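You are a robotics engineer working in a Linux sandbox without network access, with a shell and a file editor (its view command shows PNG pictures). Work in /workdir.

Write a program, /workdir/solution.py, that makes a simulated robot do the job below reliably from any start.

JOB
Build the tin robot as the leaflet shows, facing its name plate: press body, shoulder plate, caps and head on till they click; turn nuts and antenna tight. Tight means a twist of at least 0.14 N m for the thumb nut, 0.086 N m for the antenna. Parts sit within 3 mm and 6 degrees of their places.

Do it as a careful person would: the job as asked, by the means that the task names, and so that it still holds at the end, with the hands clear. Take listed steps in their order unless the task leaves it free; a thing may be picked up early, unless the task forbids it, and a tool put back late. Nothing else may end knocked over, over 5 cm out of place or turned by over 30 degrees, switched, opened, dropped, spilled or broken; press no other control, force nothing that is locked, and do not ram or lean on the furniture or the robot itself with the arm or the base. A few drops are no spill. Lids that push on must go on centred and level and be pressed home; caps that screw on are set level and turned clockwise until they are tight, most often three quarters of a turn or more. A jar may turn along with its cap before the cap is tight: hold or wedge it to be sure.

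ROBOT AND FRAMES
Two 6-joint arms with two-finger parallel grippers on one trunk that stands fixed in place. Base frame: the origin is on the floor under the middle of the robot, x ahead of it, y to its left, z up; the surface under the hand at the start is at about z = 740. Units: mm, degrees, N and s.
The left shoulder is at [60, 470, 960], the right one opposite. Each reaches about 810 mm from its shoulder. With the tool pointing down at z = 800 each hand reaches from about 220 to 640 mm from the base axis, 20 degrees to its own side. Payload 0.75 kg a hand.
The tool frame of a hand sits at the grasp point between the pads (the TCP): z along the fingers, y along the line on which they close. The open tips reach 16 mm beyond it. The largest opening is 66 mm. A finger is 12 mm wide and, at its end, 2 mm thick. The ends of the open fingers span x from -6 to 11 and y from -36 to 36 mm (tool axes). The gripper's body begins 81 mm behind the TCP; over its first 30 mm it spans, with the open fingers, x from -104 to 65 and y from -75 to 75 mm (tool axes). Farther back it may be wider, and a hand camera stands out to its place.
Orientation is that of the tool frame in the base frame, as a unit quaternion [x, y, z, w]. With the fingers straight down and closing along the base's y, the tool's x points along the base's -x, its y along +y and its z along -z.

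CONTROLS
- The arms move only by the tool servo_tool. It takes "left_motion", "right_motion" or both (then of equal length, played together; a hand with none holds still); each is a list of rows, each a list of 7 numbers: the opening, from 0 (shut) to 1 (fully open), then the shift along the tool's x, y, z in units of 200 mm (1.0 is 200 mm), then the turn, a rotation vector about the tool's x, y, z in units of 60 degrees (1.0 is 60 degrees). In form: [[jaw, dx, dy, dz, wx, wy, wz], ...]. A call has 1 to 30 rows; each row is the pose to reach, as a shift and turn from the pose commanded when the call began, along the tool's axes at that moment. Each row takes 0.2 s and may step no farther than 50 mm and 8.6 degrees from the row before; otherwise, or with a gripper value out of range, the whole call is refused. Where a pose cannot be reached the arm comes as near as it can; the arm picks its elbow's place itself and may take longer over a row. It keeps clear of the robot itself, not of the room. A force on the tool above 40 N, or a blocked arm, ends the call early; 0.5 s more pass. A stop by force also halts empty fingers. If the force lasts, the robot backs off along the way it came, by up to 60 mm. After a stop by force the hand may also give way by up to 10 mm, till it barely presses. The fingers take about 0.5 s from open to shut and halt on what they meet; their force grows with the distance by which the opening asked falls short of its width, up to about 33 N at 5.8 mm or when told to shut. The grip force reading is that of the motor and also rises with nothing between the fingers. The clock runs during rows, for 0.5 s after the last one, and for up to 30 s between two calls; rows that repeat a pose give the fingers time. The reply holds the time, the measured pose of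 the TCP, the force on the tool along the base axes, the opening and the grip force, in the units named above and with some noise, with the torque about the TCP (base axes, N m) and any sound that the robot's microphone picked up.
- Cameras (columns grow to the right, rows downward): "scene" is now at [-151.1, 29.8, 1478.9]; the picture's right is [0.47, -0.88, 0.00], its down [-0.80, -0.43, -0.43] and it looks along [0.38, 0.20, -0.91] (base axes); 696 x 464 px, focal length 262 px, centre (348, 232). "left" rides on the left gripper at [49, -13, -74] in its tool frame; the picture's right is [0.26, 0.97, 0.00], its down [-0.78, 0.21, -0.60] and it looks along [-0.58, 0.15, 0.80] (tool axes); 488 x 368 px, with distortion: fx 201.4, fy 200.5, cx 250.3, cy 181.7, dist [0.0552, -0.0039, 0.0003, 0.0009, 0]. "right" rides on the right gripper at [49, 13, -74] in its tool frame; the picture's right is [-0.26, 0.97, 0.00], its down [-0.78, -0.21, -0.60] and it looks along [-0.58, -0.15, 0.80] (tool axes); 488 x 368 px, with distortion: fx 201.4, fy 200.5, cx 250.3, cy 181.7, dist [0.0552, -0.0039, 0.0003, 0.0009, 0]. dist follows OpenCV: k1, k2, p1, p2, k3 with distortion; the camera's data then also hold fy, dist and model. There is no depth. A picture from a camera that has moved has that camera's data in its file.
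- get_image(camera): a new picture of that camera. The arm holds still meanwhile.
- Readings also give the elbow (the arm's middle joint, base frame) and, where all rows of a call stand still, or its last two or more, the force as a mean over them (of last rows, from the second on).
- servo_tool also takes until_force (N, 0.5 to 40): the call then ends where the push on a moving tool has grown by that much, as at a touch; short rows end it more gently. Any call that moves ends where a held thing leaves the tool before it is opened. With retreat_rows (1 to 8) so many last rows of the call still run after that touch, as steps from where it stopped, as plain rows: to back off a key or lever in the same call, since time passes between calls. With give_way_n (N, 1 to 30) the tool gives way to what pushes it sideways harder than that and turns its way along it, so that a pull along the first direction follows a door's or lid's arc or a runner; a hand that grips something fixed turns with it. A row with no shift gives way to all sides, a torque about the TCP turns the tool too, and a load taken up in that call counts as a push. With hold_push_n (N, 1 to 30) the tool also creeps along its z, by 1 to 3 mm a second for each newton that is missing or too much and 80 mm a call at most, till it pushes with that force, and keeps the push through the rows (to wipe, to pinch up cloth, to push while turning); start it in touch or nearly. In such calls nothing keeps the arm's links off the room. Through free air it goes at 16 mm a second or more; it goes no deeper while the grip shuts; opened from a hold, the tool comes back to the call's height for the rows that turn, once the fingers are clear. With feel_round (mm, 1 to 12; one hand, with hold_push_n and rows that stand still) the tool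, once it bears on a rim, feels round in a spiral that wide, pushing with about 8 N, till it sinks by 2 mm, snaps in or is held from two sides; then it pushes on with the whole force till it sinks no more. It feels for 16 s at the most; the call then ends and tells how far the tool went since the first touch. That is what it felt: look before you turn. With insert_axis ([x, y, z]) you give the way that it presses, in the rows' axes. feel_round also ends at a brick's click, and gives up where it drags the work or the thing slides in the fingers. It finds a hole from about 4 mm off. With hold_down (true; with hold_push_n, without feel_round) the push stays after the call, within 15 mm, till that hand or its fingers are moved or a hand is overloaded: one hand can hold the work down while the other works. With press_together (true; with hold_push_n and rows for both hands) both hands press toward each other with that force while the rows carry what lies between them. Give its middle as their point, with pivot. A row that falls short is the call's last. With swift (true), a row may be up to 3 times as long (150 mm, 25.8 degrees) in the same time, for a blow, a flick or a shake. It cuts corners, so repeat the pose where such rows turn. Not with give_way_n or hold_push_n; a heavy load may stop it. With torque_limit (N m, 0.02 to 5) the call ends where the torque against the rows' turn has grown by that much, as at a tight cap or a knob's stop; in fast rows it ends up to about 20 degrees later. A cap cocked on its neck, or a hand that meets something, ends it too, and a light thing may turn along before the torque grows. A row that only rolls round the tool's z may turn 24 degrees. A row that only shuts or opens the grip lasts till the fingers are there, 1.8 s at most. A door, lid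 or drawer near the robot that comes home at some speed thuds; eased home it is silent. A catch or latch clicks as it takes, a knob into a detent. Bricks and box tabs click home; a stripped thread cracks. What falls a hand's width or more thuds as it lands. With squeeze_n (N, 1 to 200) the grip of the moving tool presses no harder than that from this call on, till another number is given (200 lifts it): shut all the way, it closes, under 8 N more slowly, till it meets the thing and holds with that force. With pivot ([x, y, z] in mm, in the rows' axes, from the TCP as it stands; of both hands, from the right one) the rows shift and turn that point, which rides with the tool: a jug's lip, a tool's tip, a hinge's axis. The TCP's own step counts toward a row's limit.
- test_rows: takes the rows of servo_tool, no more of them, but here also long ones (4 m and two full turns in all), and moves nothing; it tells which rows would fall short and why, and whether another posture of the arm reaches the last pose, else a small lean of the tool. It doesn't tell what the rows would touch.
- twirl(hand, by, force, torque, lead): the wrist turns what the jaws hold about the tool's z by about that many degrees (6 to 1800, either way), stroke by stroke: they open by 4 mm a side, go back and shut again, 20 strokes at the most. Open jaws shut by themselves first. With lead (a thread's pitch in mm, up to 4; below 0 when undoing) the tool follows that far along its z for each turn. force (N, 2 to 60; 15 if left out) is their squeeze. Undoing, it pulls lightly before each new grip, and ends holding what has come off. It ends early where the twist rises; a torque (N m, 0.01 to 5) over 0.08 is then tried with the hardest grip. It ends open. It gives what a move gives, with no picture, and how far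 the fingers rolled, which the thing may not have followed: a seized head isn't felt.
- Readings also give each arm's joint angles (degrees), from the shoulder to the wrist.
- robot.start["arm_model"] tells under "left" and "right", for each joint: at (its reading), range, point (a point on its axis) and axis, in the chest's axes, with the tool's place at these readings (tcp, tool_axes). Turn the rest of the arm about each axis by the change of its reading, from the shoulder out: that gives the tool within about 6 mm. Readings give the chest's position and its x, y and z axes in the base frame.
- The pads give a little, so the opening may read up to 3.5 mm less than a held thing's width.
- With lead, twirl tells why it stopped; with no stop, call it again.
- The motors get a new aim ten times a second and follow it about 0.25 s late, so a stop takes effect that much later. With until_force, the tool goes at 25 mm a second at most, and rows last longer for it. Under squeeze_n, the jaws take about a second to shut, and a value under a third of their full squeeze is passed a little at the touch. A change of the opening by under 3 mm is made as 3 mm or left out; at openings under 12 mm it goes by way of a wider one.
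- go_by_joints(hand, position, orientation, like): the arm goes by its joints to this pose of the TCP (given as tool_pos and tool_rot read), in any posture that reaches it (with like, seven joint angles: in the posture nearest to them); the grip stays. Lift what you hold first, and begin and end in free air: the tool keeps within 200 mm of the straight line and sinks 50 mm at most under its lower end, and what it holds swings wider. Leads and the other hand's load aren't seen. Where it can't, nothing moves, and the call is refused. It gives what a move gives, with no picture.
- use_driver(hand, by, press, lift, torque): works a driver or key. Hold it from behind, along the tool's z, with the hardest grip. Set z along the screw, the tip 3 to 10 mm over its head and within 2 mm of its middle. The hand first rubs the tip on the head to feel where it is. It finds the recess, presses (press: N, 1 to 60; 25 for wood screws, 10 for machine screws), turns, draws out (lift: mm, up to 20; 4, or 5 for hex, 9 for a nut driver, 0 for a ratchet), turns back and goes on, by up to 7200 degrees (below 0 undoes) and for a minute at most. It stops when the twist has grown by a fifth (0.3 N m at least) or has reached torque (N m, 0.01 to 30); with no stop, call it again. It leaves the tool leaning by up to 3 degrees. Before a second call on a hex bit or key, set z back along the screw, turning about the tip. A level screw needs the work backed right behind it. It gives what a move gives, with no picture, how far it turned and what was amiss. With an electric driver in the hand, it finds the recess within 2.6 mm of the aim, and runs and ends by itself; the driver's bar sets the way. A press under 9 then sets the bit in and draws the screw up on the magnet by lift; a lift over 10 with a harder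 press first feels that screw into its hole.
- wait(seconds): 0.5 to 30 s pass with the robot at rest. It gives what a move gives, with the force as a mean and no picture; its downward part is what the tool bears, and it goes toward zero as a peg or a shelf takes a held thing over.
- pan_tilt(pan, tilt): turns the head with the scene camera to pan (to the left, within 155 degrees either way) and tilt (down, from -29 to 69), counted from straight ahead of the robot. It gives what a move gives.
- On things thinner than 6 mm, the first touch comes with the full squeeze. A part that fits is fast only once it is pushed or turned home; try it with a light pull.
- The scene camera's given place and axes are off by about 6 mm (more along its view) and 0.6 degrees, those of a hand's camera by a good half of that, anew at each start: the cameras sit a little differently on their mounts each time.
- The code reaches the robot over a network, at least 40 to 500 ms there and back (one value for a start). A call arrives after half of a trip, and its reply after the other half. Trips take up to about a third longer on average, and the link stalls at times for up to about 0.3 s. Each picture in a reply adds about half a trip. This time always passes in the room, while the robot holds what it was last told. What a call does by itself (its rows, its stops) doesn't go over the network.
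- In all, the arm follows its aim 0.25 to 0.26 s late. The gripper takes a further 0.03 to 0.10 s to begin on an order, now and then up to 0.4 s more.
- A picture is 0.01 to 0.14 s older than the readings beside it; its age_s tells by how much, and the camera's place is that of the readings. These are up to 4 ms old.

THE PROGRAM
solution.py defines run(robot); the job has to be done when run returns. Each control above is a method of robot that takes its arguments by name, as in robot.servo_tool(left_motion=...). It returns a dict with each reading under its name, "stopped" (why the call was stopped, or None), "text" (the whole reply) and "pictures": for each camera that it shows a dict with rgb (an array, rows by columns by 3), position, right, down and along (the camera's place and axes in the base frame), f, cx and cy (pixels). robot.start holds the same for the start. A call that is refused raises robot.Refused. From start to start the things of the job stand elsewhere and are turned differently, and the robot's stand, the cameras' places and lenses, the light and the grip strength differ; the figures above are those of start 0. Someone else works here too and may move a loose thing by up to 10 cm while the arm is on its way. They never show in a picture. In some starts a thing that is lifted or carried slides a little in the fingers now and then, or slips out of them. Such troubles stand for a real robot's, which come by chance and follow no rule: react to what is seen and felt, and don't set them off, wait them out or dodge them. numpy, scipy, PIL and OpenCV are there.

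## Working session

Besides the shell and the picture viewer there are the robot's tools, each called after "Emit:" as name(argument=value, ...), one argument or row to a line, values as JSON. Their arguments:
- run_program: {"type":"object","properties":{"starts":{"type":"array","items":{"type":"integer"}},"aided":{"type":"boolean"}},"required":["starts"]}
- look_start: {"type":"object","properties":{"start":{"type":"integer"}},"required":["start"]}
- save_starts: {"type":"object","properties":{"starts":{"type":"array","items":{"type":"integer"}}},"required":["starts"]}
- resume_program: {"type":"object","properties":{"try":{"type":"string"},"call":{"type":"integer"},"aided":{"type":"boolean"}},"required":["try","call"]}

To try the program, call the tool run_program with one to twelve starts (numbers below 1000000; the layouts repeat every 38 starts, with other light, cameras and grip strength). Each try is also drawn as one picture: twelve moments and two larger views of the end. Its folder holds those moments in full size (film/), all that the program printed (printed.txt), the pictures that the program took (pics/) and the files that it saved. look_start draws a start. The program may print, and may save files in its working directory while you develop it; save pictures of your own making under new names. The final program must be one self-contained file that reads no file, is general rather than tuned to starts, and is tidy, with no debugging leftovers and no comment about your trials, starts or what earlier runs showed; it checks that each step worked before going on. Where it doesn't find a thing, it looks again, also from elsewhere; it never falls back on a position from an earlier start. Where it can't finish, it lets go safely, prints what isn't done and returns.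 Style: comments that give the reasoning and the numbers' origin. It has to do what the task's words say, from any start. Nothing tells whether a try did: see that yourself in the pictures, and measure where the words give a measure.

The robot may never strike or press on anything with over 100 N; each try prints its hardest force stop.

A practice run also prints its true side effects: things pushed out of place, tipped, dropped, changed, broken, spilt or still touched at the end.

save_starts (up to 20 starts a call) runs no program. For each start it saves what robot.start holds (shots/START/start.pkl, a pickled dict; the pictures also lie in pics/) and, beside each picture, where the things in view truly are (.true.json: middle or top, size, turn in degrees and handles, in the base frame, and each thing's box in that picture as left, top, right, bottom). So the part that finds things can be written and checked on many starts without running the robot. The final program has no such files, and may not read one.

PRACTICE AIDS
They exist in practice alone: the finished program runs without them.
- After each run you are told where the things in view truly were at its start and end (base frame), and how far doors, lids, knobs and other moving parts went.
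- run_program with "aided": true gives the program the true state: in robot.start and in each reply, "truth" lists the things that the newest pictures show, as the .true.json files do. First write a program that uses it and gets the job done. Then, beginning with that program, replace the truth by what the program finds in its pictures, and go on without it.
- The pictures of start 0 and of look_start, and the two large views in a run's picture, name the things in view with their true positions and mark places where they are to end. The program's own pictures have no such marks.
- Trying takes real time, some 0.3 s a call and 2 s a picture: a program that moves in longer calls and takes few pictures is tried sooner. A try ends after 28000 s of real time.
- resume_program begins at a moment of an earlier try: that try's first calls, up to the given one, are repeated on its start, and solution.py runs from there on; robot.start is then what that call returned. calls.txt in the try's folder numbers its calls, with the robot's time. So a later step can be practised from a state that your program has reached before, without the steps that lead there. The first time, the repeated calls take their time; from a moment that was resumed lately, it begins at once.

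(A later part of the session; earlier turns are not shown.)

View /workdir/v/a.png

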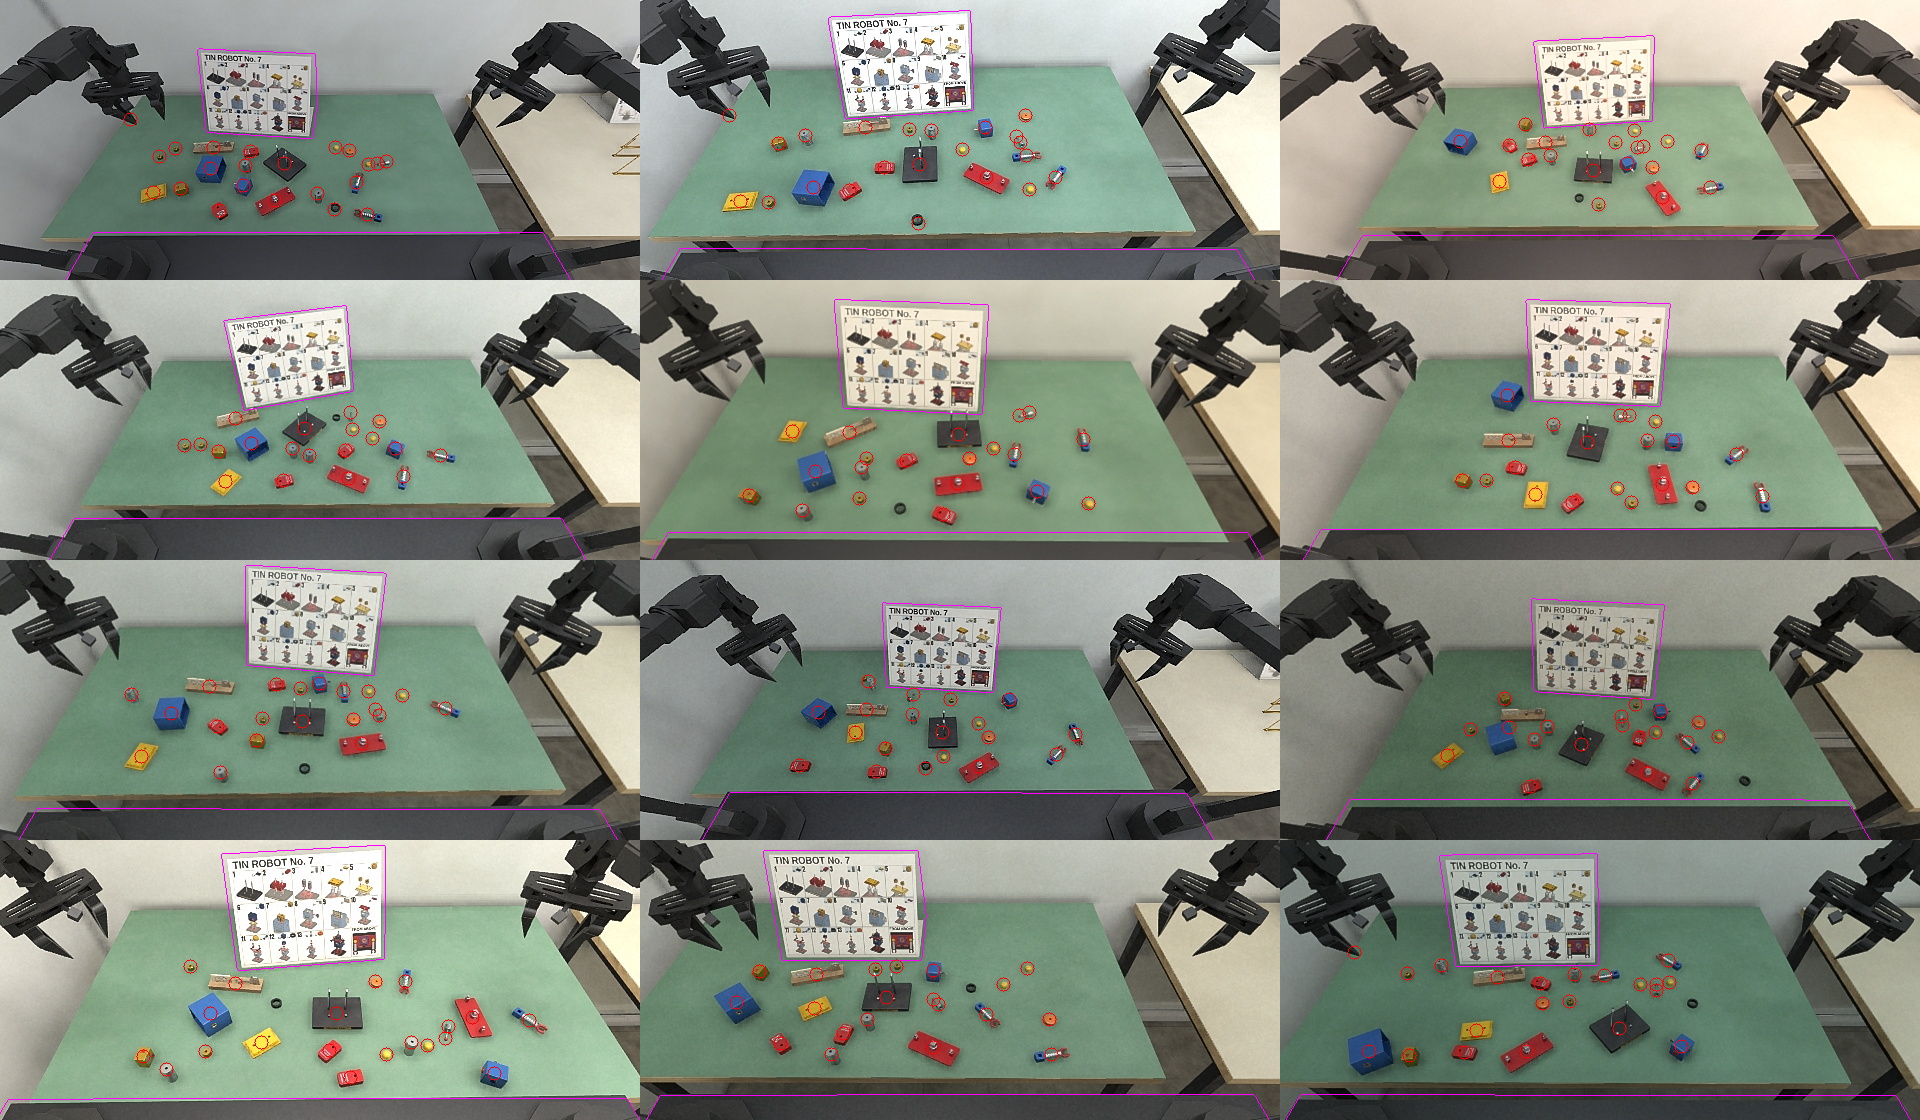

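```bash
cd /workdir && wc -l src/*.py xp.py dev.py && cat src/a_geom.py src/b_parts.py
```

```text
   221 src/a_geom.py
   125 src/b_parts.py
   356 src/c_vision.py
   109 src/d_kin.py
   220 src/e_arm.py
   263 src/f_scene.py
   323 src/g_find.py
   314 src/h_handle.py
   387 src/i_build.py
   143 xp.py
    24 dev.py
  2485 total
import math
from functools import cache, cached_property
from itertools import islice, product

import cv2
import numpy as np
from scipy import ndimage
from scipy.spatial import ConvexHull
from scipy.spatial.distance import cdist
from scipy.spatial.transform import Rotation

# ---------------------------------------------------------------------------
# Poses: 4 x 4 matrices in mm; angles in degrees unless a name says otherwise.
# ---------------------------------------------------------------------------

X, Y, Z = np.eye(3)
RAD = math.pi / 180


def unit(v):
    return np.asarray(v, float) / (np.linalg.norm(v) + 1e-12)


def wrap(angle):
    return (angle + 180) % 360 - 180


def shift(x=0.0, y=0.0, z=0.0):
    T = np.eye(4)
    T[:3, 3] = x, y, z
    return T


def turn(axis, angle):
    T = np.eye(4)
    T[:3, :3] = cv2.Rodrigues(unit(axis) * (angle * RAD))[0]
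    return T


def pose(position, axes):
    T = np.eye(4)
    T[:3, :3] = axes[:3, :3]
    T[:3, 3] = position
    return T


def inv(T):
    return pose(-T[:3, :3].T @ T[:3, 3], T[:3, :3].T)


def apply(T, points):
    return np.asarray(points, float) @ T[:3, :3].T + T[:3, 3]


def from_step(d):
    """The pose for six numbers: a shift in mm and a rotation vector in degrees."""
    return pose(d[:3], cv2.Rodrigues(np.asarray(d[3:], float) * RAD)[0])


def to_step(T):
    return np.r_[T[:3, 3], Rotation.from_matrix(T[:3, :3]).as_rotvec(degrees=True)]


def adjoint(T):
    """Carries a small step from the frame T into the frame that T is given in."""
    R = T[:3, :3]
    A = np.zeros((6, 6))
    A[:3, :3] = A[3:, 3:] = R
    A[:3, 3:] = np.cross(T[:3, 3], R.T).T * RAD
    return A


def blend(A, B, t):
    return A @ from_step(t * to_step(inv(A) @ B))


def heading(v):
    return math.degrees(math.atan2(v[1], v[0]))


def angle_between(a, b):
    return math.degrees(math.acos(np.clip(unit(a) @ unit(b), -1, 1)))


# ---------------------------------------------------------------------------
# Shapes: a part is a union of convex solids, with flat marks on their faces.
# ---------------------------------------------------------------------------

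def circle(r, n=24):
    a = (np.arange(n) + 0.5) * 2 * math.pi / n
    # The polygon is a little larger than the circle, so that their mean widths agree.
    return np.c_[np.cos(a), np.sin(a)] * r * (math.pi / n) / math.sin(math.pi / n)


def rect(w, d, r=0.0):
    signs = [(1, 1), (-1, 1), (-1, -1), (1, -1)]
    if r <= 0:
        return np.array(signs) * [w / 2, d / 2]
    return np.array([[sx * (w / 2 - r) + r * math.cos(a), sy * (d / 2 - r) + r * math.sin(a)]
                     for k, (sx, sy) in enumerate(signs) for a in (k * 90 + np.array([0, 30, 60, 90])) * RAD])


class Solid:
    """A convex solid, lofted through level outlines [(z, points), ...] from the bottom up.

    `outline` and `crease` tell how much its outline and its inner edges count in a fit."""

    def __init__(self, levels, colour, at=np.eye(4), crease=0.5, outline=1.0, hides=True):
        self.colour, self.hides = colour, hides
        V = apply(at, np.concatenate([np.c_[p, np.full(len(p), z)] for z, p in levels]))
        m, n = len(levels), len(levels[0][1])
        faces = [[i * n + k, i * n + (k + 1) % n, (i + 1) * n + (k + 1) % n, (i + 1) * n + k]
                 for i in range(m - 1) for k in range(n)]
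        faces += [list(range(n))[::-1], list(range((m - 1) * n, m * n))]
        normals = np.array([unit(np.cross(V[f], V[f[1:] + f[:1]]).sum(0)) for f in faces])
        normals *= np.sign(np.linalg.det(at))
        self.vertices, self.faces = V, faces
        self.planes = np.c_[normals, -(V @ normals.T).max(0)]
        sides = {}
        for j, f in enumerate(faces):
            for a, b in zip(f, f[1:] + f[:1]):
                sides.setdefault((min(a, b), max(a, b)), []).append(j)
        self.ends = V[np.array(list(sides))]
        self.sides = self.planes[np.array(list(sides.values()))]
        sharp = (self.sides[:, 0, :3] * self.sides[:, 1, :3]).sum(1) < math.cos(50 * RAD)
        self.weights = np.c_[np.full(len(sharp), outline), crease * sharp]


class Mark:
    """A hole or a printed figure on a face: a convex outline in the x-y plane of `at`, seen from +z.

    With weight 0 it only counts where areas of colour are compared."""

    def __init__(self, points, colour, at, weight=1.0):
        self.colour, self.film = colour, Solid([(-0.3, points), (0.3, points)], colour, at)
        self.vertices = apply(at, np.c_[points, np.zeros(len(points))])
        self.ends = np.stack([self.vertices, np.roll(self.vertices, -1, 0)], 1)
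        # Its plane is put 15 mm out, so that it only counts when it is not seen at a grazing angle.
        self.sides = np.tile(np.r_[at[:3, 2], -at[:3, 2] @ at[:3, 3] - 15], (len(points), 2, 1))
        self.weights = np.tile([0, weight], (len(points), 1))


def box(w, d, z0, z1, colour, x=0.0, y=0.0, corner=0.0, **kw):
    outline = rect(w, d, corner) + [x, y]
    return Solid([(z0, outline), (z1, outline)], colour, **kw)


def lathe(profile, colour, x=0.0, y=0.0, n=24, **kw):
    return Solid([(z, circle(r, n) + [x, y]) for z, r in profile], colour, **kw)


def rod(diameter, z0, z1, colour, x=0.0, y=0.0, **kw):
    return lathe([(z0, diameter / 2), (z1, diameter / 2)], colour, x, y, **kw)


def ball(diameter, z, colour, **kw):
    a = np.array([-75, -45, -15, 15, 45, 75]) * RAD
    return lathe(list(zip(z + 0.51 * diameter * np.sin(a), 0.51 * diameter * np.cos(a))), colour, n=12, **kw)


class Shape:
    def __init__(self, *items):
        self.solids = [s for s in items if isinstance(s, Solid) and s.hides]
        self.films = [s.film for s in items if isinstance(s, Mark)]
        self.vertices = np.concatenate([s.vertices for s in items])
        self.low, self.high = self.vertices.min(0), self.vertices.max(0)
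        self.centre = (self.low + self.high) / 2
        self.radius = np.linalg.norm(self.vertices - self.centre, axis=1).max()
        self.planes = np.concatenate([s.planes for s in self.solids])
        self.first_planes = np.cumsum([0] + [len(s.planes) for s in self.solids[:-1]])
        self.solid_colours = np.array([s.colour for s in self.solids])
        self.ends, self.sides, self.weights = (np.concatenate([getattr(s, k) for s in items])
                                               for k in ('ends', 'sides', 'weights'))
        each = [len(s.ends) for s in items]
        self.middles = np.repeat([s.vertices.mean(0) for s in items], each, axis=0)
        self.colours = np.repeat([s.colour for s in items], each)
        self.printed = np.repeat([isinstance(s, Mark) for s in items], each)

    @cached_property
    def painted(self):
        """The shape with its marks as thin solids, so that rays see them."""
        return Shape(*self.solids, *self.films)

    @cached_property
    def balls(self):
        """Balls of 5 mm radius that fill the shape roughly, for when it is carried."""
        spans = [np.linspace(a + 4, b - 4, int((b - a) / 11) + 1) if b - a > 11 else [(a + b) / 2]
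                 for a, b in zip(self.low, self.high)]
        grid = np.stack(np.meshgrid(*spans), -1).reshape(-1, 3)
        grid = grid[self.gaps(grid, np.zeros(len(grid))) < 4]
        return np.c_[grid, np.full(len(grid), 5.0)]

    def gaps(self, points, radii):
        """How far each ball is from the shape at the least; 30 stands for more."""
        gaps = np.full(len(points), 30.0)
        outside = np.linalg.norm(np.maximum(np.maximum(self.low - points, points - self.high), 0), axis=1)
        near = np.flatnonzero(outside - radii < 30)
        if len(near):
            heights = points[near] @ self.planes[:, :3].T + self.planes[:, 3]
            nearest = np.maximum.reduceat(heights, self.first_planes, axis=1).min(1)
            gaps[near] = np.minimum(np.where(outside[near] > 0, np.maximum(nearest, outside[near]), nearest) - radii[near], 30)
        return gaps

    def edge_weights(self, eye):
        facing = self.sides @ np.r_[eye, 1] > 0
        return self.weights[:, 0] * (facing[:, 0] != facing[:, 1]) + self.weights[:, 1] * facing.all(1)

    def cast(self, eye, rays, margin=0.0):
        """For unit rays from the eye: the distance to the first solid (inf if none) and its colour."""
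        depth, colour = np.full(len(rays), np.inf), np.zeros(len(rays), int)
        to_centre = self.centre - eye
        near = np.flatnonzero(to_centre @ to_centre - (rays @ to_centre) ** 2 < (self.radius + abs(margin)) ** 2)
        if len(near):
            rate = rays[near] @ self.planes[:, :3].T
            rate[np.abs(rate) < 1e-9] = 1e-9
            t = (margin - self.planes @ np.r_[eye, 1]) / rate
            enter = np.maximum.reduceat(np.where(rate < 0, t, 0), self.first_planes, axis=1)
            leave = np.minimum.reduceat(np.where(rate > 0, t, np.inf), self.first_planes, axis=1)
            enter[enter >= leave] = np.inf
            depth[near], colour[near] = enter.min(1), self.solid_colours[enter.argmin(1)]
        return depth, colour


# ---------------------------------------------------------------------------
# The parts, as measured in close pictures. Each frame has its origin in the
# middle of the part's bottom, z up, the robot's front toward -y and its key
# side toward +x. Outlines are up to 0.8 mm under size, as the edges are bevelled.
# ---------------------------------------------------------------------------

TABLE, RED, BLUE, YELLOW, BRASS, ORANGE, BLACK, STEEL, CREAM, WOOD, HOLE, FINGER = range(12)
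TABLE_Z = 740.0
PIXEL_CENTRE = 0.5
EDGE_NOISE = 1.0
SWELL, SLIDE = 0.4, 0.15
FOUND = 0.4
FRONT, REAR, RIGHT, LEFT, UNDER = turn(X, 90), turn(X, -90), turn(Y, 90), turn(Y, -90), turn(X, 180)
BOTH = (-1, 1)


def hole(diameter, x, y, z, weight=1.0):
    return Mark(circle(diameter / 2, 16), HOLE, shift(x, y, z), weight)


def wall(w, d, z0, z1, x, y):
    return box(w, d, z0, z1, BLUE, x, y, crease=0, outline=0)


def claw():
    a = np.array([-50, -20, 20, 60, 90, 120, 160, 200, 230]) * RAD
    outline = np.c_[np.cos(a), np.sin(a)] * 13.8 + [0, -65.4]
    return Solid([(5, outline), (11, outline)], RED, crease=0, outline=0.3)


def dome(radius, z0, z1):
    a = np.array([0, 20, 40, 60, 80]) * RAD
    return [(0, radius)] + list(zip(z0 + (z1 - z0) * np.sin(a), radius * np.cos(a)))


def finger(side):
    """A finger with its pad at y = 0, in the tool's axes: a wedge, the bulge of its hinge, and its root."""
    mirror = np.diag([1.0, side, 1, 1])

    def section(x0, x1, y0, y1):
        return np.array([[x1, y1], [x0, y1], [x0, y0], [x1, y0]])

    root = section(-23, 24, 7.3, 25.8)
    return Shape(Solid([(-55, section(-26, 23, 6.8, 31)), (16.2, section(-1.3, 8.6, 0, 1.8))], FINGER, mirror, crease=0),
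                 rod(19, 12, 25.8, FINGER, at=mirror @ shift(18, 0, -49.5) @ REAR, n=20, crease=0),
                 Solid([(-85, root), (-55, root)], FINGER, mirror, crease=0, outline=0))


FINGERS = {side: finger(side) for side in BOTH}
PALM = Shape(box(74, 150, -115, -81, FINGER), box(70, 50, -140, -81, FINGER, x=-69), box(70, 70, -220, -115, FINGER),
             box(30, 50, -100, -68, FINGER, x=50))
# The robot's own deck in the base frame, as far as test_rows reports it.
DECK = Shape(box(600, 1200, 0, 837, BLACK, x=-121))
# The leaflet leans back by 30 degrees from its foot line, which lies along y; its prop is behind it.
LEAFLET = Shape(Solid([(0, rect(230, 440) + [110, 0]), (270, rect(8, 440) + [154, 0])], CREAM))
SHAPES = {
    'stand': Shape(box(129.1, 99.2, 2.5, 14.7, BLACK, corner=2, crease=0.3),
                   *[rod(5.6, 15, 100, STEEL, s * 22, 6, n=12) for s in BOTH],
                   *[rod(4.5, 15, 24, STEEL, s * 22, -18, n=12, outline=0.5) for s in BOTH]),
    'foot': Shape(box(31.4, 56.4, 0.6, 16, RED, corner=4.7), hole(7, 0, 11.6, 16),
                  *[Mark(rect(22, 3), STEEL, shift(0, y, 16.3)) for y in (-9, -15, -21)]),
    'leg': Shape(rod(24, 0.5, 46, STEEL, crease=1), hole(6.7, 0, 0, 46)),
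    'hip': Shape(box(80, 56, 0, 4.3, YELLOW, corner=1), box(69, 45.1, 4.3, 11, YELLOW),
                 *[hole(6.7, s * 22, 0, 11) for s in BOTH]),
    'nut': Shape(rod(19.4, 0.4, 14, BRASS), hole(6.5, 0, 0, 14)),
    'body': Shape(box(80, 56, 0, 72, BLUE, corner=3, hides=False), wall(74, 50, 26, 45.4, 0, 0), wall(74, 8.5, 45, 65, 0, -20.4),
                  *[wall(78, 3.8, 0, 72, 0, s * 26) for s in BOTH], *[wall(3.8, 54, 0, 72, s * 38, 0) for s in BOTH],
                  Mark(rect(12.6, 12.6), BRASS, shift(40, 3.8, 47.5) @ RIGHT),
                  Mark(rect(40, 13), STEEL, shift(0, -28, 13.5) @ FRONT, 0), Mark(rect(44, 27), HOLE, shift(0, -28, 46.5) @ FRONT, 0),
                  Mark(rect(72.2, 48.4), BLUE, shift(0, 0, 72), 0.5), Mark(rect(72.2, 48.4), BLUE, UNDER, 0.5)),
    'motor': Shape(box(35.2, 25.3, 0.2, 34, BRASS), Mark(np.array([[2, -6], [14.2, 0], [2, 6]]), RED, shift(0, 0, 34)),
                   Mark(rect(5.7, 5.7), HOLE, shift(17.7, 0, 18.5) @ RIGHT)),
    'key': Shape(box(25.4, 36, -1.9, 1.9, STEEL, corner=9.4, at=FRONT), box(42, 3.6, -1.8, 1.8, STEEL, x=-33.7)),
    'panel': Shape(box(55.8, 3.8, 0, 35.2, CREAM),
                   *[Mark(rect(6.4, 6.4), colour, shift(x, -2, 8.8) @ FRONT)
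                     for x, colour in ((-13.3, RED), (-4.4, YELLOW), (13.3, BLUE))]),
    'rack': Shape(box(149.8, 44, 0, 14, WOOD, corner=1), box(7.5, 13.6, 14, 26.6, WOOD, 12.2, crease=0.2, outline=0.3)),
    'shoulder': Shape(box(124, 56, 6.2, 11.8, RED, corner=5), box(72, 48, 0, 6.2, RED, outline=0.3, crease=0),
                      *[box(8, 8, 11.8, 27.6, STEEL, s * 52) for s in BOTH],
                      *[rod(5.2, 27.6, 35.4, STEEL, s * 52, n=12) for s in BOTH],
                      rod(18.5, 11.8, 21.1, STEEL), box(11.8, 11.8, 21.1, 32.8, STEEL)),
    'arm': Shape(box(20.8, 22.7, 0, 15.8, BLUE, corner=2.8), Mark(rect(8.9, 8.9), HOLE, shift(0, 0, 15.8)),
                 rod(14.3, 11.4, 54, STEEL, at=shift(0, 0, 8) @ FRONT, n=12, outline=0.4, crease=0), claw()),
    'cap': Shape(lathe(dome(10.5, 8.4, 15.8), YELLOW, crease=0)),
    'ring': Shape(rod(29.8, 0.6, 10, BLACK), Mark(circle(10), BLACK, shift(0, 0, 10)), hole(19, 0, 0, 10.2, 0)),
    'head': Shape(box(47.8, 41.6, 0, 37, BLUE, corner=4.5), rod(5.3, 37, 54.8, STEEL, n=12),
                  *[rod(13.1, 23.9, 26.9, RED, at=shift(0, 0, 20.3) @ side, n=16) for side in (LEFT, RIGHT)],
                  *[Mark(circle(5.5, 12), YELLOW, shift(s * 11, -20.8, 24) @ FRONT, 0) for s in BOTH],
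                  Mark(rect(28, 7), HOLE, shift(0, -20.8, 8.5) @ FRONT, 0), Mark(rect(12.6, 12.6), HOLE, UNDER, 0.5)),
    'crown': Shape(lathe([(0, 15.7), (8.4, 15.7), (10, 13.8)], ORANGE), hole(6.1, 0, 0, 10)),
    'antenna': Shape(rod(17.4, 0.3, 13.6, STEEL), rod(2.8, 13.6, 38, STEEL, n=8, crease=0), ball(9.4, 41, RED),
                     Mark(circle(3.3, 16), HOLE, UNDER)),
}

TWINS = ('foot', 'leg', 'nut', 'arm', 'cap')
RACKED = {'key': (55, 0, 23), 'panel': (-39.5, 0, 4)}       # Where these two stand in the rack's slot.
# After how many degrees about its z a part looks the same again; ROUND parts are tried in steps of 15.
ROUND = 15
REPEAT = {'stand': 360, 'leg': ROUND, 'nut': ROUND, 'cap': ROUND, 'ring': ROUND, 'crown': ROUND, 'antenna': ROUND,
          'hip': 180, 'shoulder': 180}
ENDS_ALIKE = ('leg', 'nut', 'ring')
# The directions of each part that can be upward as it lies on the table. The antenna's ball sinks by 8 degrees.
RESTS = {'stand': [Z], 'rack': [Z], 'foot': [Z, -Z, X, -X], 'leg': [Z, Y], 'hip': [Z, -Z], 'nut': [Z, Y],
         'body': [Y, Z, -Y, -Z, X, -X], 'motor': [Z, Y, -Y, X, -X, -Z], 'key': [Y], 'panel': [-Y, Y],
         'shoulder': [Z], 'arm': [Z, -Z], 'cap': [Z], 'ring': [Z, Y], 'head': [Y, -Y, Z], 'crown': [Z, -Z],
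         'antenna': [turn(X, -8)[:3, 1], Z]}


def resting(shape, up):
    """The pose of a shape on the table, with its direction `up` upward and its middle over the origin."""
    R = turn(np.cross(up, Z) if abs(up[2]) < 0.9999 else X, angle_between(up, Z))
    # The outlines of standing parts begin just above their bottoms, where the edges are bevelled.
    bottom = 0 if up[2] > 0.999 and shape.low[2] >= 0 else apply(R, shape.vertices)[:, 2].min()
    return shift(*-apply(R, shape.centre)[:2], TABLE_Z - bottom) @ R


def settled(shape, P):
    """Where a part comes to rest when it is let go at P: one that leans a little rocks upright."""
    up = P[2, :3]
    if not 0.9 < up[2] < 0.9999:
        return P
    R = turn(np.cross(P[:3, 2], Z), angle_between(up, Z)) @ P
    return pose([*P[:2, 3], TABLE_Z], R)
```

```bash
cd /workdir && cat src/c_vision.py
```

```text
# ---------------------------------------------------------------------------
# Pictures and colours.
# ---------------------------------------------------------------------------

def ramp(x, zero, one):
    return np.clip((x - zero) / (one - zero), 0, 1)


class Picture:
    """One camera picture. Colours are judged against the green table, which takes out the camera's cast."""

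    def __init__(self, data, table_tint=None):
        self.rgb = np.asarray(data['rgb'], np.float32)
        self.height, self.width = self.rgb.shape[:2]
        self.f = np.array([data['f'], data.get('fy', data['f'])])
        self.c = np.array([data['cx'], data['cy']]) - PIXEL_CENTRE
        self.dist = np.array(data.get('dist', np.zeros(5)), float)
        axes = np.c_[data['right'], data['down'], data['along']]
        self.read = pose(data['position'], Rotation.from_matrix(axes).as_matrix())
        logs = np.log(cv2.GaussianBlur(self.rgb, (0, 0), 0.6) + 12)
        tint = np.dstack([logs[..., 0] - logs[..., 1], logs[..., 2] - logs[..., 1], logs.mean(2)])
        some = tint[::4, ::4].reshape(-1, 3)
        green = some[(some[:, 0] + some[:, 1] < -0.2) & (np.abs(some[:, 0] - some[:, 1]) < 0.3) & (some[:, 2] > 4)]
        self.table_tint = np.median(green, axis=0) if len(green) > 300 or table_tint is None else table_tint
        self.tint = tint - self.table_tint
        self.maps = {}

    def project(self, P):
        xy = P[..., :2] / np.maximum(P[..., 2:], 1)
        r2 = np.minimum((xy * xy).sum(-1, keepdims=True), 4)
        k1, k2, p1, p2, k3 = self.dist
        skew = 2 * xy * (xy @ [p2, p1])[..., None] + r2 * [p2, p1]
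        return (xy * (1 + r2 * (k1 + r2 * (k2 + r2 * k3))) + skew) * self.f + self.c

    def rays(self, uv):
        uv = np.asarray(uv, float).reshape(-1, 2)
        P = np.c_[(uv - self.c) / self.f, np.ones(len(uv))] * 100
        for _ in range(5):
            P[:, :2] -= (self.project(P) - uv) / self.f * 85
        return P / np.linalg.norm(P, axis=1, keepdims=True)

    def inside(self, uv, border=3):
        return ((uv >= border) & (uv < [self.width - 1 - border, self.height - 1 - border])).all(-1)

    def likeness(self, colour):
        """How much each pixel looks like the colour, from 0 to 1."""
        if colour not in self.maps:
            self.maps[colour] = colour_likeness(colour, *np.moveaxis(self.tint, 2, 0)).astype(np.float32)
        return self.maps[colour]

    def look_up(self, colours, uv):
        """The likeness at rows of points, each row with its own colour."""
        out = np.zeros(uv.shape[:-1], np.float32)
        for colour in np.unique(colours):
            rows = colours == colour
            out[rows] = sample(self.likeness(colour), uv[rows])
        return out


def sample(image, uv):
    flat = uv.reshape(len(uv), -1, 2).astype(np.float32)
    out = cv2.remap(image, flat, None, cv2.INTER_LINEAR, borderMode=cv2.BORDER_REPLICATE)
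    return out.reshape(uv.shape[:-1] + image.shape[2:])


def colour_likeness(colour, red, blue, light):
    """red and blue are the logarithms of R/G and B/G, light that of the brightness; the table has 0, 0, 0."""
    if colour == RED:
        return ramp(red, 0.3, 0.7) * ramp(blue, -0.3, -0.05)
    if colour == BLUE:
        return ramp(blue - red, 0.15, 0.5) * ramp(blue, 0.1, 0.3)
    if colour in (YELLOW, BRASS):
        return ramp(red - blue, 0.2, 0.6) * ramp(blue, 0.05, -0.2)
    if colour == ORANGE:
        return ramp(red, 0.35, 0.6) * ramp(blue, 0.0, -0.25)
    if colour in (BLACK, FINGER):
        return ramp(light, -0.25, -0.7) * ramp(red + blue, 0.05, 0.2) * ramp(np.abs(red - blue), 0.4, 0.2)
    if colour == HOLE:
        return ramp(light, -0.1, -0.9)
    if colour == STEEL:
        return ramp(red + blue, 0.08, 0.25) * ramp(np.abs(red - blue), 0.3, 0.15) * ramp(light, -1.0, -0.6)
    if colour == CREAM:
        return ramp(red, 0.08, 0.18) * ramp(red, 0.42, 0.32) * ramp(red - blue, 0.08, 0.16) * ramp(light, -0.6, -0.3)
    if colour == WOOD:
        return ramp(red, 0.2, 0.33) * ramp(red, 0.75, 0.6) * ramp(blue, 0.12, 0.02) * ramp(blue, -0.5, -0.35)
    return ramp(np.hypot(red, blue), 0.2, 0.08) * ramp(light, -1.3, -0.9)


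# ---------------------------------------------------------------------------
# Fitting shapes to pictures. Every pose that is not known exactly is a Guess
# in a Belief; a Sighting ties a shape to a picture through a chain of
# poses. The fit moves the guesses till the shapes' edges lie on the picture's.
# ---------------------------------------------------------------------------

class Guess:
    """An uncertain pose. Its errors are small steps in its own frame."""

    def __init__(self, T):
        self.value = T.copy()

    def link(self):
        return self.value, np.eye(6)

    def move(self, step):
        self.value = self.value @ from_step(step)

    def away_from(self, value):
        return to_step(inv(value) @ self.value)


class Back:
    """A link of a chain, gone through backward."""

    def __init__(self, link):
        self.link = link


def follow(chain):
    """The product of a chain of poses, and how it steps (in the chain's first frame) with each guess in it."""
    T, slopes = np.eye(4), []
    for link in chain:
        backward = isinstance(link, Back)
        link = link.link if backward else link
        if isinstance(link, np.ndarray):
            T = T @ (inv(link) if backward else link)
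            continue
        own, slope = link.link()
        if backward:
            slopes.append((link, -adjoint(T) @ slope))
            T = T @ inv(own)
        else:
            T = T @ own
            slopes.append((link, adjoint(T) @ slope))
    return T, slopes


class Sighting:
    """A shape in a picture. The chain leads from the camera to the shape. With weight 0 it only hides others."""

    def __init__(self, picture, shape, chain, weight=1.0):
        self.picture, self.shape, self.chain, self.weight = picture, shape, chain, weight
        self.points = np.zeros((0, 3))
        self.support = self.seen = 0.0

    def place(self):
        self.T = follow(self.chain)[0]
        self.eye = inv(self.T)[:3, 3]
        centre = apply(self.T, self.shape.centre)
        self.way, self.cone = unit(centre), math.asin(min(self.shape.radius / np.linalg.norm(centre), 1))

    def may_cover(self, other):
        return self.cone > 1.5 or self.way @ other.way > math.cos(min(self.cone + other.cone + 0.03, math.pi))

    def cast(self, rays, margin=0.0):
        return self.shape.cast(self.eye, rays @ self.T[:3, :3], margin)

    def lay_points(self, others, spacing):
        """Spreads points along the edges that the camera can see, with the colours to expect on both sides."""
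        picture, shape = self.picture, self.shape
        weights = shape.edge_weights(self.eye)
        edges = np.flatnonzero(weights)
        ends = apply(self.T, shape.ends[edges])
        ahead = ends[..., 2].min(1) > 10
        edges, ends = edges[ahead], picture.project(ends[ahead])
        lengths = np.linalg.norm(ends[:, 1] - ends[:, 0], axis=1) + 1e-9
        marks = np.arange(spacing / 2, lengths.sum(), spacing)
        k = np.searchsorted(np.cumsum(lengths), marks)
        along = 1 - (np.cumsum(lengths)[k] - marks) / lengths[k]
        edges = edges[k]
        ways = shape.ends[edges, 1] - shape.ends[edges, 0]
        points = shape.ends[edges, 0] + along[:, None] * ways
        P = apply(self.T, points)
        uv = picture.project(P)
        tangents = picture.project(apply(self.T, points + 0.01 * ways)) - uv
        normals = tangents[:, ::-1] * [1, -1] / (np.linalg.norm(tangents, axis=1, keepdims=True) + 1e-12)
        inward = picture.project(apply(self.T, shape.middles[edges])) - uv
        normals *= np.where((normals * inward).sum(1) > 0, -1, 1)[:, None]
        distance = np.linalg.norm(P, axis=1)
        rays = np.concatenate([picture.rays(uv + d * normals) for d in (-1.5, 1.5)])
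        depth, colour = np.full(len(rays), np.inf), np.full(len(rays), TABLE)
        keep = picture.inside(uv)
        for other in others:
            d, c = other.cast(rays)
            colour[d < depth] = c[d < depth]
            depth = np.minimum(depth, d)
            # A finger's outline is less sure than a part's, so points keep 1 mm clear of it.
            margin = 1.0 if other.shape.solid_colours[0] == FINGER and other is not self else -0.15
            keep &= other.cast(P / distance[:, None], margin)[0] > distance - 0.3
        depth, colour = depth.reshape(2, -1), colour.reshape(2, -1)
        # Next to the outline of something nearer, the picture's edge would be that thing's.
        keep &= (depth > distance - 8).all(0) | (colour == shape.colours[edges]).all(0) & (depth > distance - 25).all(0)
        keep &= colour[1] != FINGER
        self.inner = np.where(shape.printed[edges] | np.isinf(depth[0]), shape.colours[edges], colour[0])[keep]
        self.outer = colour[1][keep]
        self.edges, self.along = edges[keep], along[keep]
        self.points, self.uv, self.normals = points[keep], uv[keep], normals[keep]
        self.weights = weights[self.edges] * self.weight * spacing / 3

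    def find_edges(self, reach):
        """Looks across each point for the three likeliest edges: strong ones that part the right colours."""
        if not len(self.points):
            return
        steps = np.arange(-reach - 2, reach + 2.1, 0.5)
        across = self.uv[:, None] + steps[:, None] * self.normals[:, None]
        beside = (self.normals[:, ::-1] * [1, -1])[:, None]
        rgb = sum(sample(self.picture.rgb, across + d * beside) for d in (-1, 0, 1)) / 3
        slope = np.linalg.norm(rgb[:, 5:-3] - rgb[:, 3:-5] + rgb[:, 6:-2] - rgb[:, 2:-6], axis=2) / 3
        inner, outer = (self.picture.look_up(c, across) for c in (self.inner, self.outer))
        parts = np.maximum(inner[:, :-8] - inner[:, 8:], 0) + np.maximum(outer[:, 8:] - outer[:, :-8], 0)
        # Where no table shows beyond an outline, the background is unknown and only the inner colour can tell.
        unknown = (self.outer == TABLE) & (outer[:, len(steps) // 2:].max(1) < 0.5)
        parts += 0.55 * inner[:, :-8] * unknown[:, None]
        fits = np.where((self.inner == self.outer)[:, None], 0.1 + 0.3 * (inner[:, :-8] + inner[:, 8:]),
                        0.1 + 0.9 * np.minimum(parts, 1))
        score = slope ** 2 / (slope ** 2 + 10 ** 2) * fits
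        before, at, after = slope[:, :-2], slope[:, 1:-1], slope[:, 2:]
        score = score[:, 1:-1] * (at >= before) * (at > after) * (0.5 + 0.5 * at / (at.max(1, keepdims=True) + 1e-6))
        offsets = steps[5:-5] + 0.25 * (before - after) / np.minimum(before - 2 * at + after, -1e-6)
        best = np.argsort(-score, axis=1)[:, :3]
        self.scores = np.take_along_axis(score, best, 1)
        self.offsets = np.where(self.scores > 0, np.take_along_axis(offsets, best, 1), 0)

    def pull(self, width):
        """The normal equations for a step in the camera's frame; edges beyond `width` pixels fade out."""
        T, slopes = follow(self.chain)
        P = apply(T, self.points)
        gaps = self.offsets - ((self.picture.project(P) - self.uv) * self.normals).sum(1)[:, None]
        odds = self.scores * np.exp(-0.5 * (gaps / width) ** 2)
        shares = odds / (odds.sum(1, keepdims=True) + 0.15)
        n = self.normals * self.picture.f / P[:, 2:]
        g = np.c_[n, -(n * P[:, :2]).sum(1) / P[:, 2]]
        # The last three columns stand for errors that all points share: a swollen outline and a small shift.
        J = np.c_[g, np.cross(P, g) * RAD, np.full(len(P), SWELL), self.normals * SLIDE]
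        w = self.weights / max(EDGE_NOISE, 0.5 * width) ** 2
        self.shares = shares.sum(1)
        self.gaps = (shares * gaps).sum(1) / (self.shares + 1e-9)
        self.seen = self.weights.sum() / self.weight
        self.support = (self.weights * self.shares).sum() / self.weights.sum()
        H, b = (J.T * (w * self.shares)) @ J, J.T @ (w * self.shares * self.gaps)
        shared = H[:6, 6:] @ np.linalg.inv(H[6:, 6:] + np.eye(3))
        return H[:6, :6] - shared @ H[6:, :6], b[:6] - shared @ b[6:], slopes


def lay_out(sightings, spacing):
    for s in sightings:
        s.place()
    active = [s for s in sightings if s.weight]
    for s in active:
        s.lay_points([o for o in sightings if o.picture is s.picture and o.may_cover(s)], spacing)
    return [s for s in active if len(s.points)]


class Belief:
    """A set of guesses with their joint covariance: a Kalman filter whose measurements are pictures."""

    def __init__(self, *pairs):
        self.slots, self.cov = {}, np.zeros((0, 0))
        for guess, spread in pairs:
            self.add(guess, spread)

    def add(self, guess, spread):
        self.slots[guess] = len(self.cov) + np.arange(len(spread))
        self.cov = np.pad(self.cov, (0, len(spread)))
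        self.loosen(guess, spread)
        return guess

    def drop(self, guess):
        gone = self.slots.pop(guess, None)
        if gone is not None:
            self.cov = np.delete(np.delete(self.cov, gone, 0), gone, 1)
            self.slots = {g: k - len(gone) * (k[0] > gone[0]) for g, k in self.slots.items()}

    def loosen(self, guess, spread, keep=1.0):
        """Scales what is known of the guess by `keep` and adds fresh doubt."""
        k = self.slots[guess]
        self.cov[k] *= np.reshape(keep, (-1, 1))
        self.cov[:, k] *= keep
        self.cov[k, k] += np.square(spread) + 1e-8

    def rows(self, slopes):
        S = np.zeros((6, len(self.cov)))
        for guess, slope in slopes:
            if guess in self.slots:
                S[:, self.slots[guess]] += slope
        return S

    def doubt(self, chain):
        """The covariance of a chain's product, as a step in its last frame."""
        T, slopes = follow(chain)
        S = adjoint(inv(T)) @ self.rows(slopes)
        return S @ self.cov @ S.T

    def save(self):
        return {g: g.value for g in self.slots}, dict(self.slots), self.cov.copy()

    def restore(self, saved):
        for guess, value in saved[0].items():
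            guess.value = value
        self.slots, self.cov = dict(saved[1]), saved[2].copy()

    def fit(self, sightings, reaches):
        """Moves the guesses to fit the pictures, searching `reaches` pixels wide in turn.

        Returns how far they moved, in standard deviations."""
        before, firmness = {g: g.value for g in self.slots}, np.linalg.inv(self.cov)
        for reach in reaches:
            active = lay_out(sightings, 4 if reach > 4 else 2.5)
            for s in active:
                s.find_edges(reach)
            for width in np.geomspace(0.5 * reach, max(0.2 * reach, 0.9), 4):
                away = np.concatenate([g.away_from(value) for g, value in before.items()])
                H, b = firmness.copy(), -firmness @ away
                for s in active:
                    own_H, own_b, slopes = s.pull(width)
                    S = self.rows(slopes)
                    H += S.T @ own_H @ S
                    b += S.T @ own_b
                step = np.linalg.solve(H, b)
                for guess, k in self.slots.items():
                    guess.move(step[k])
        self.cov = np.linalg.inv(H)
        self.cov = (self.cov + self.cov.T) / 2
        return math.sqrt((away + step) @ firmness @ (away + step))

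    def pin(self, chain, T, spread):
        """Takes it as measured that the chain's product is T, to within the spread."""
        now, slopes = follow(chain)
        S = adjoint(inv(now)) @ self.rows(slopes)
        gain = self.cov @ S.T @ np.linalg.inv(S @ self.cov @ S.T + np.diag(np.square(spread)))
        step = gain @ to_step(inv(now) @ T)
        for guess, k in self.slots.items():
            guess.move(step[k])
        self.cov = self.cov - gain @ S @ self.cov


def best_shift(sightings, reach, step=2):
    """The shift in the picture that best puts the sightings' outlines between the right colours, and its merit."""
    active = lay_out(sightings, 4)
    if not active:
        return np.zeros(2), 0.0
    picture = active[0].picture
    uv, normals, inner, outer = (np.concatenate([getattr(s, k) for s in active])
                                 for k in ('uv', 'normals', 'inner', 'outer'))
    use = np.flatnonzero(inner != outer)
    if not len(use):
        return np.zeros(2), 0.0
    use = use[::1 + len(use) // 150]
    grid = np.arange(-reach, reach + 1, step)
    shifts = np.stack(np.meshgrid(grid, grid), -1).reshape(-1, 2)
    within, without = (uv[use, None] + d * normals[use, None] + shifts for d in (-2.5, 2.5))
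    merit = (picture.look_up(inner[use], within) - picture.look_up(inner[use], without)
             + picture.look_up(outer[use], without) - picture.look_up(outer[use], within)).mean(0) / 2
    best = np.argmax(merit * (1 - 0.15 * (shifts ** 2).sum(1) / reach ** 2))
    return shifts[best], float(merit[best])
```

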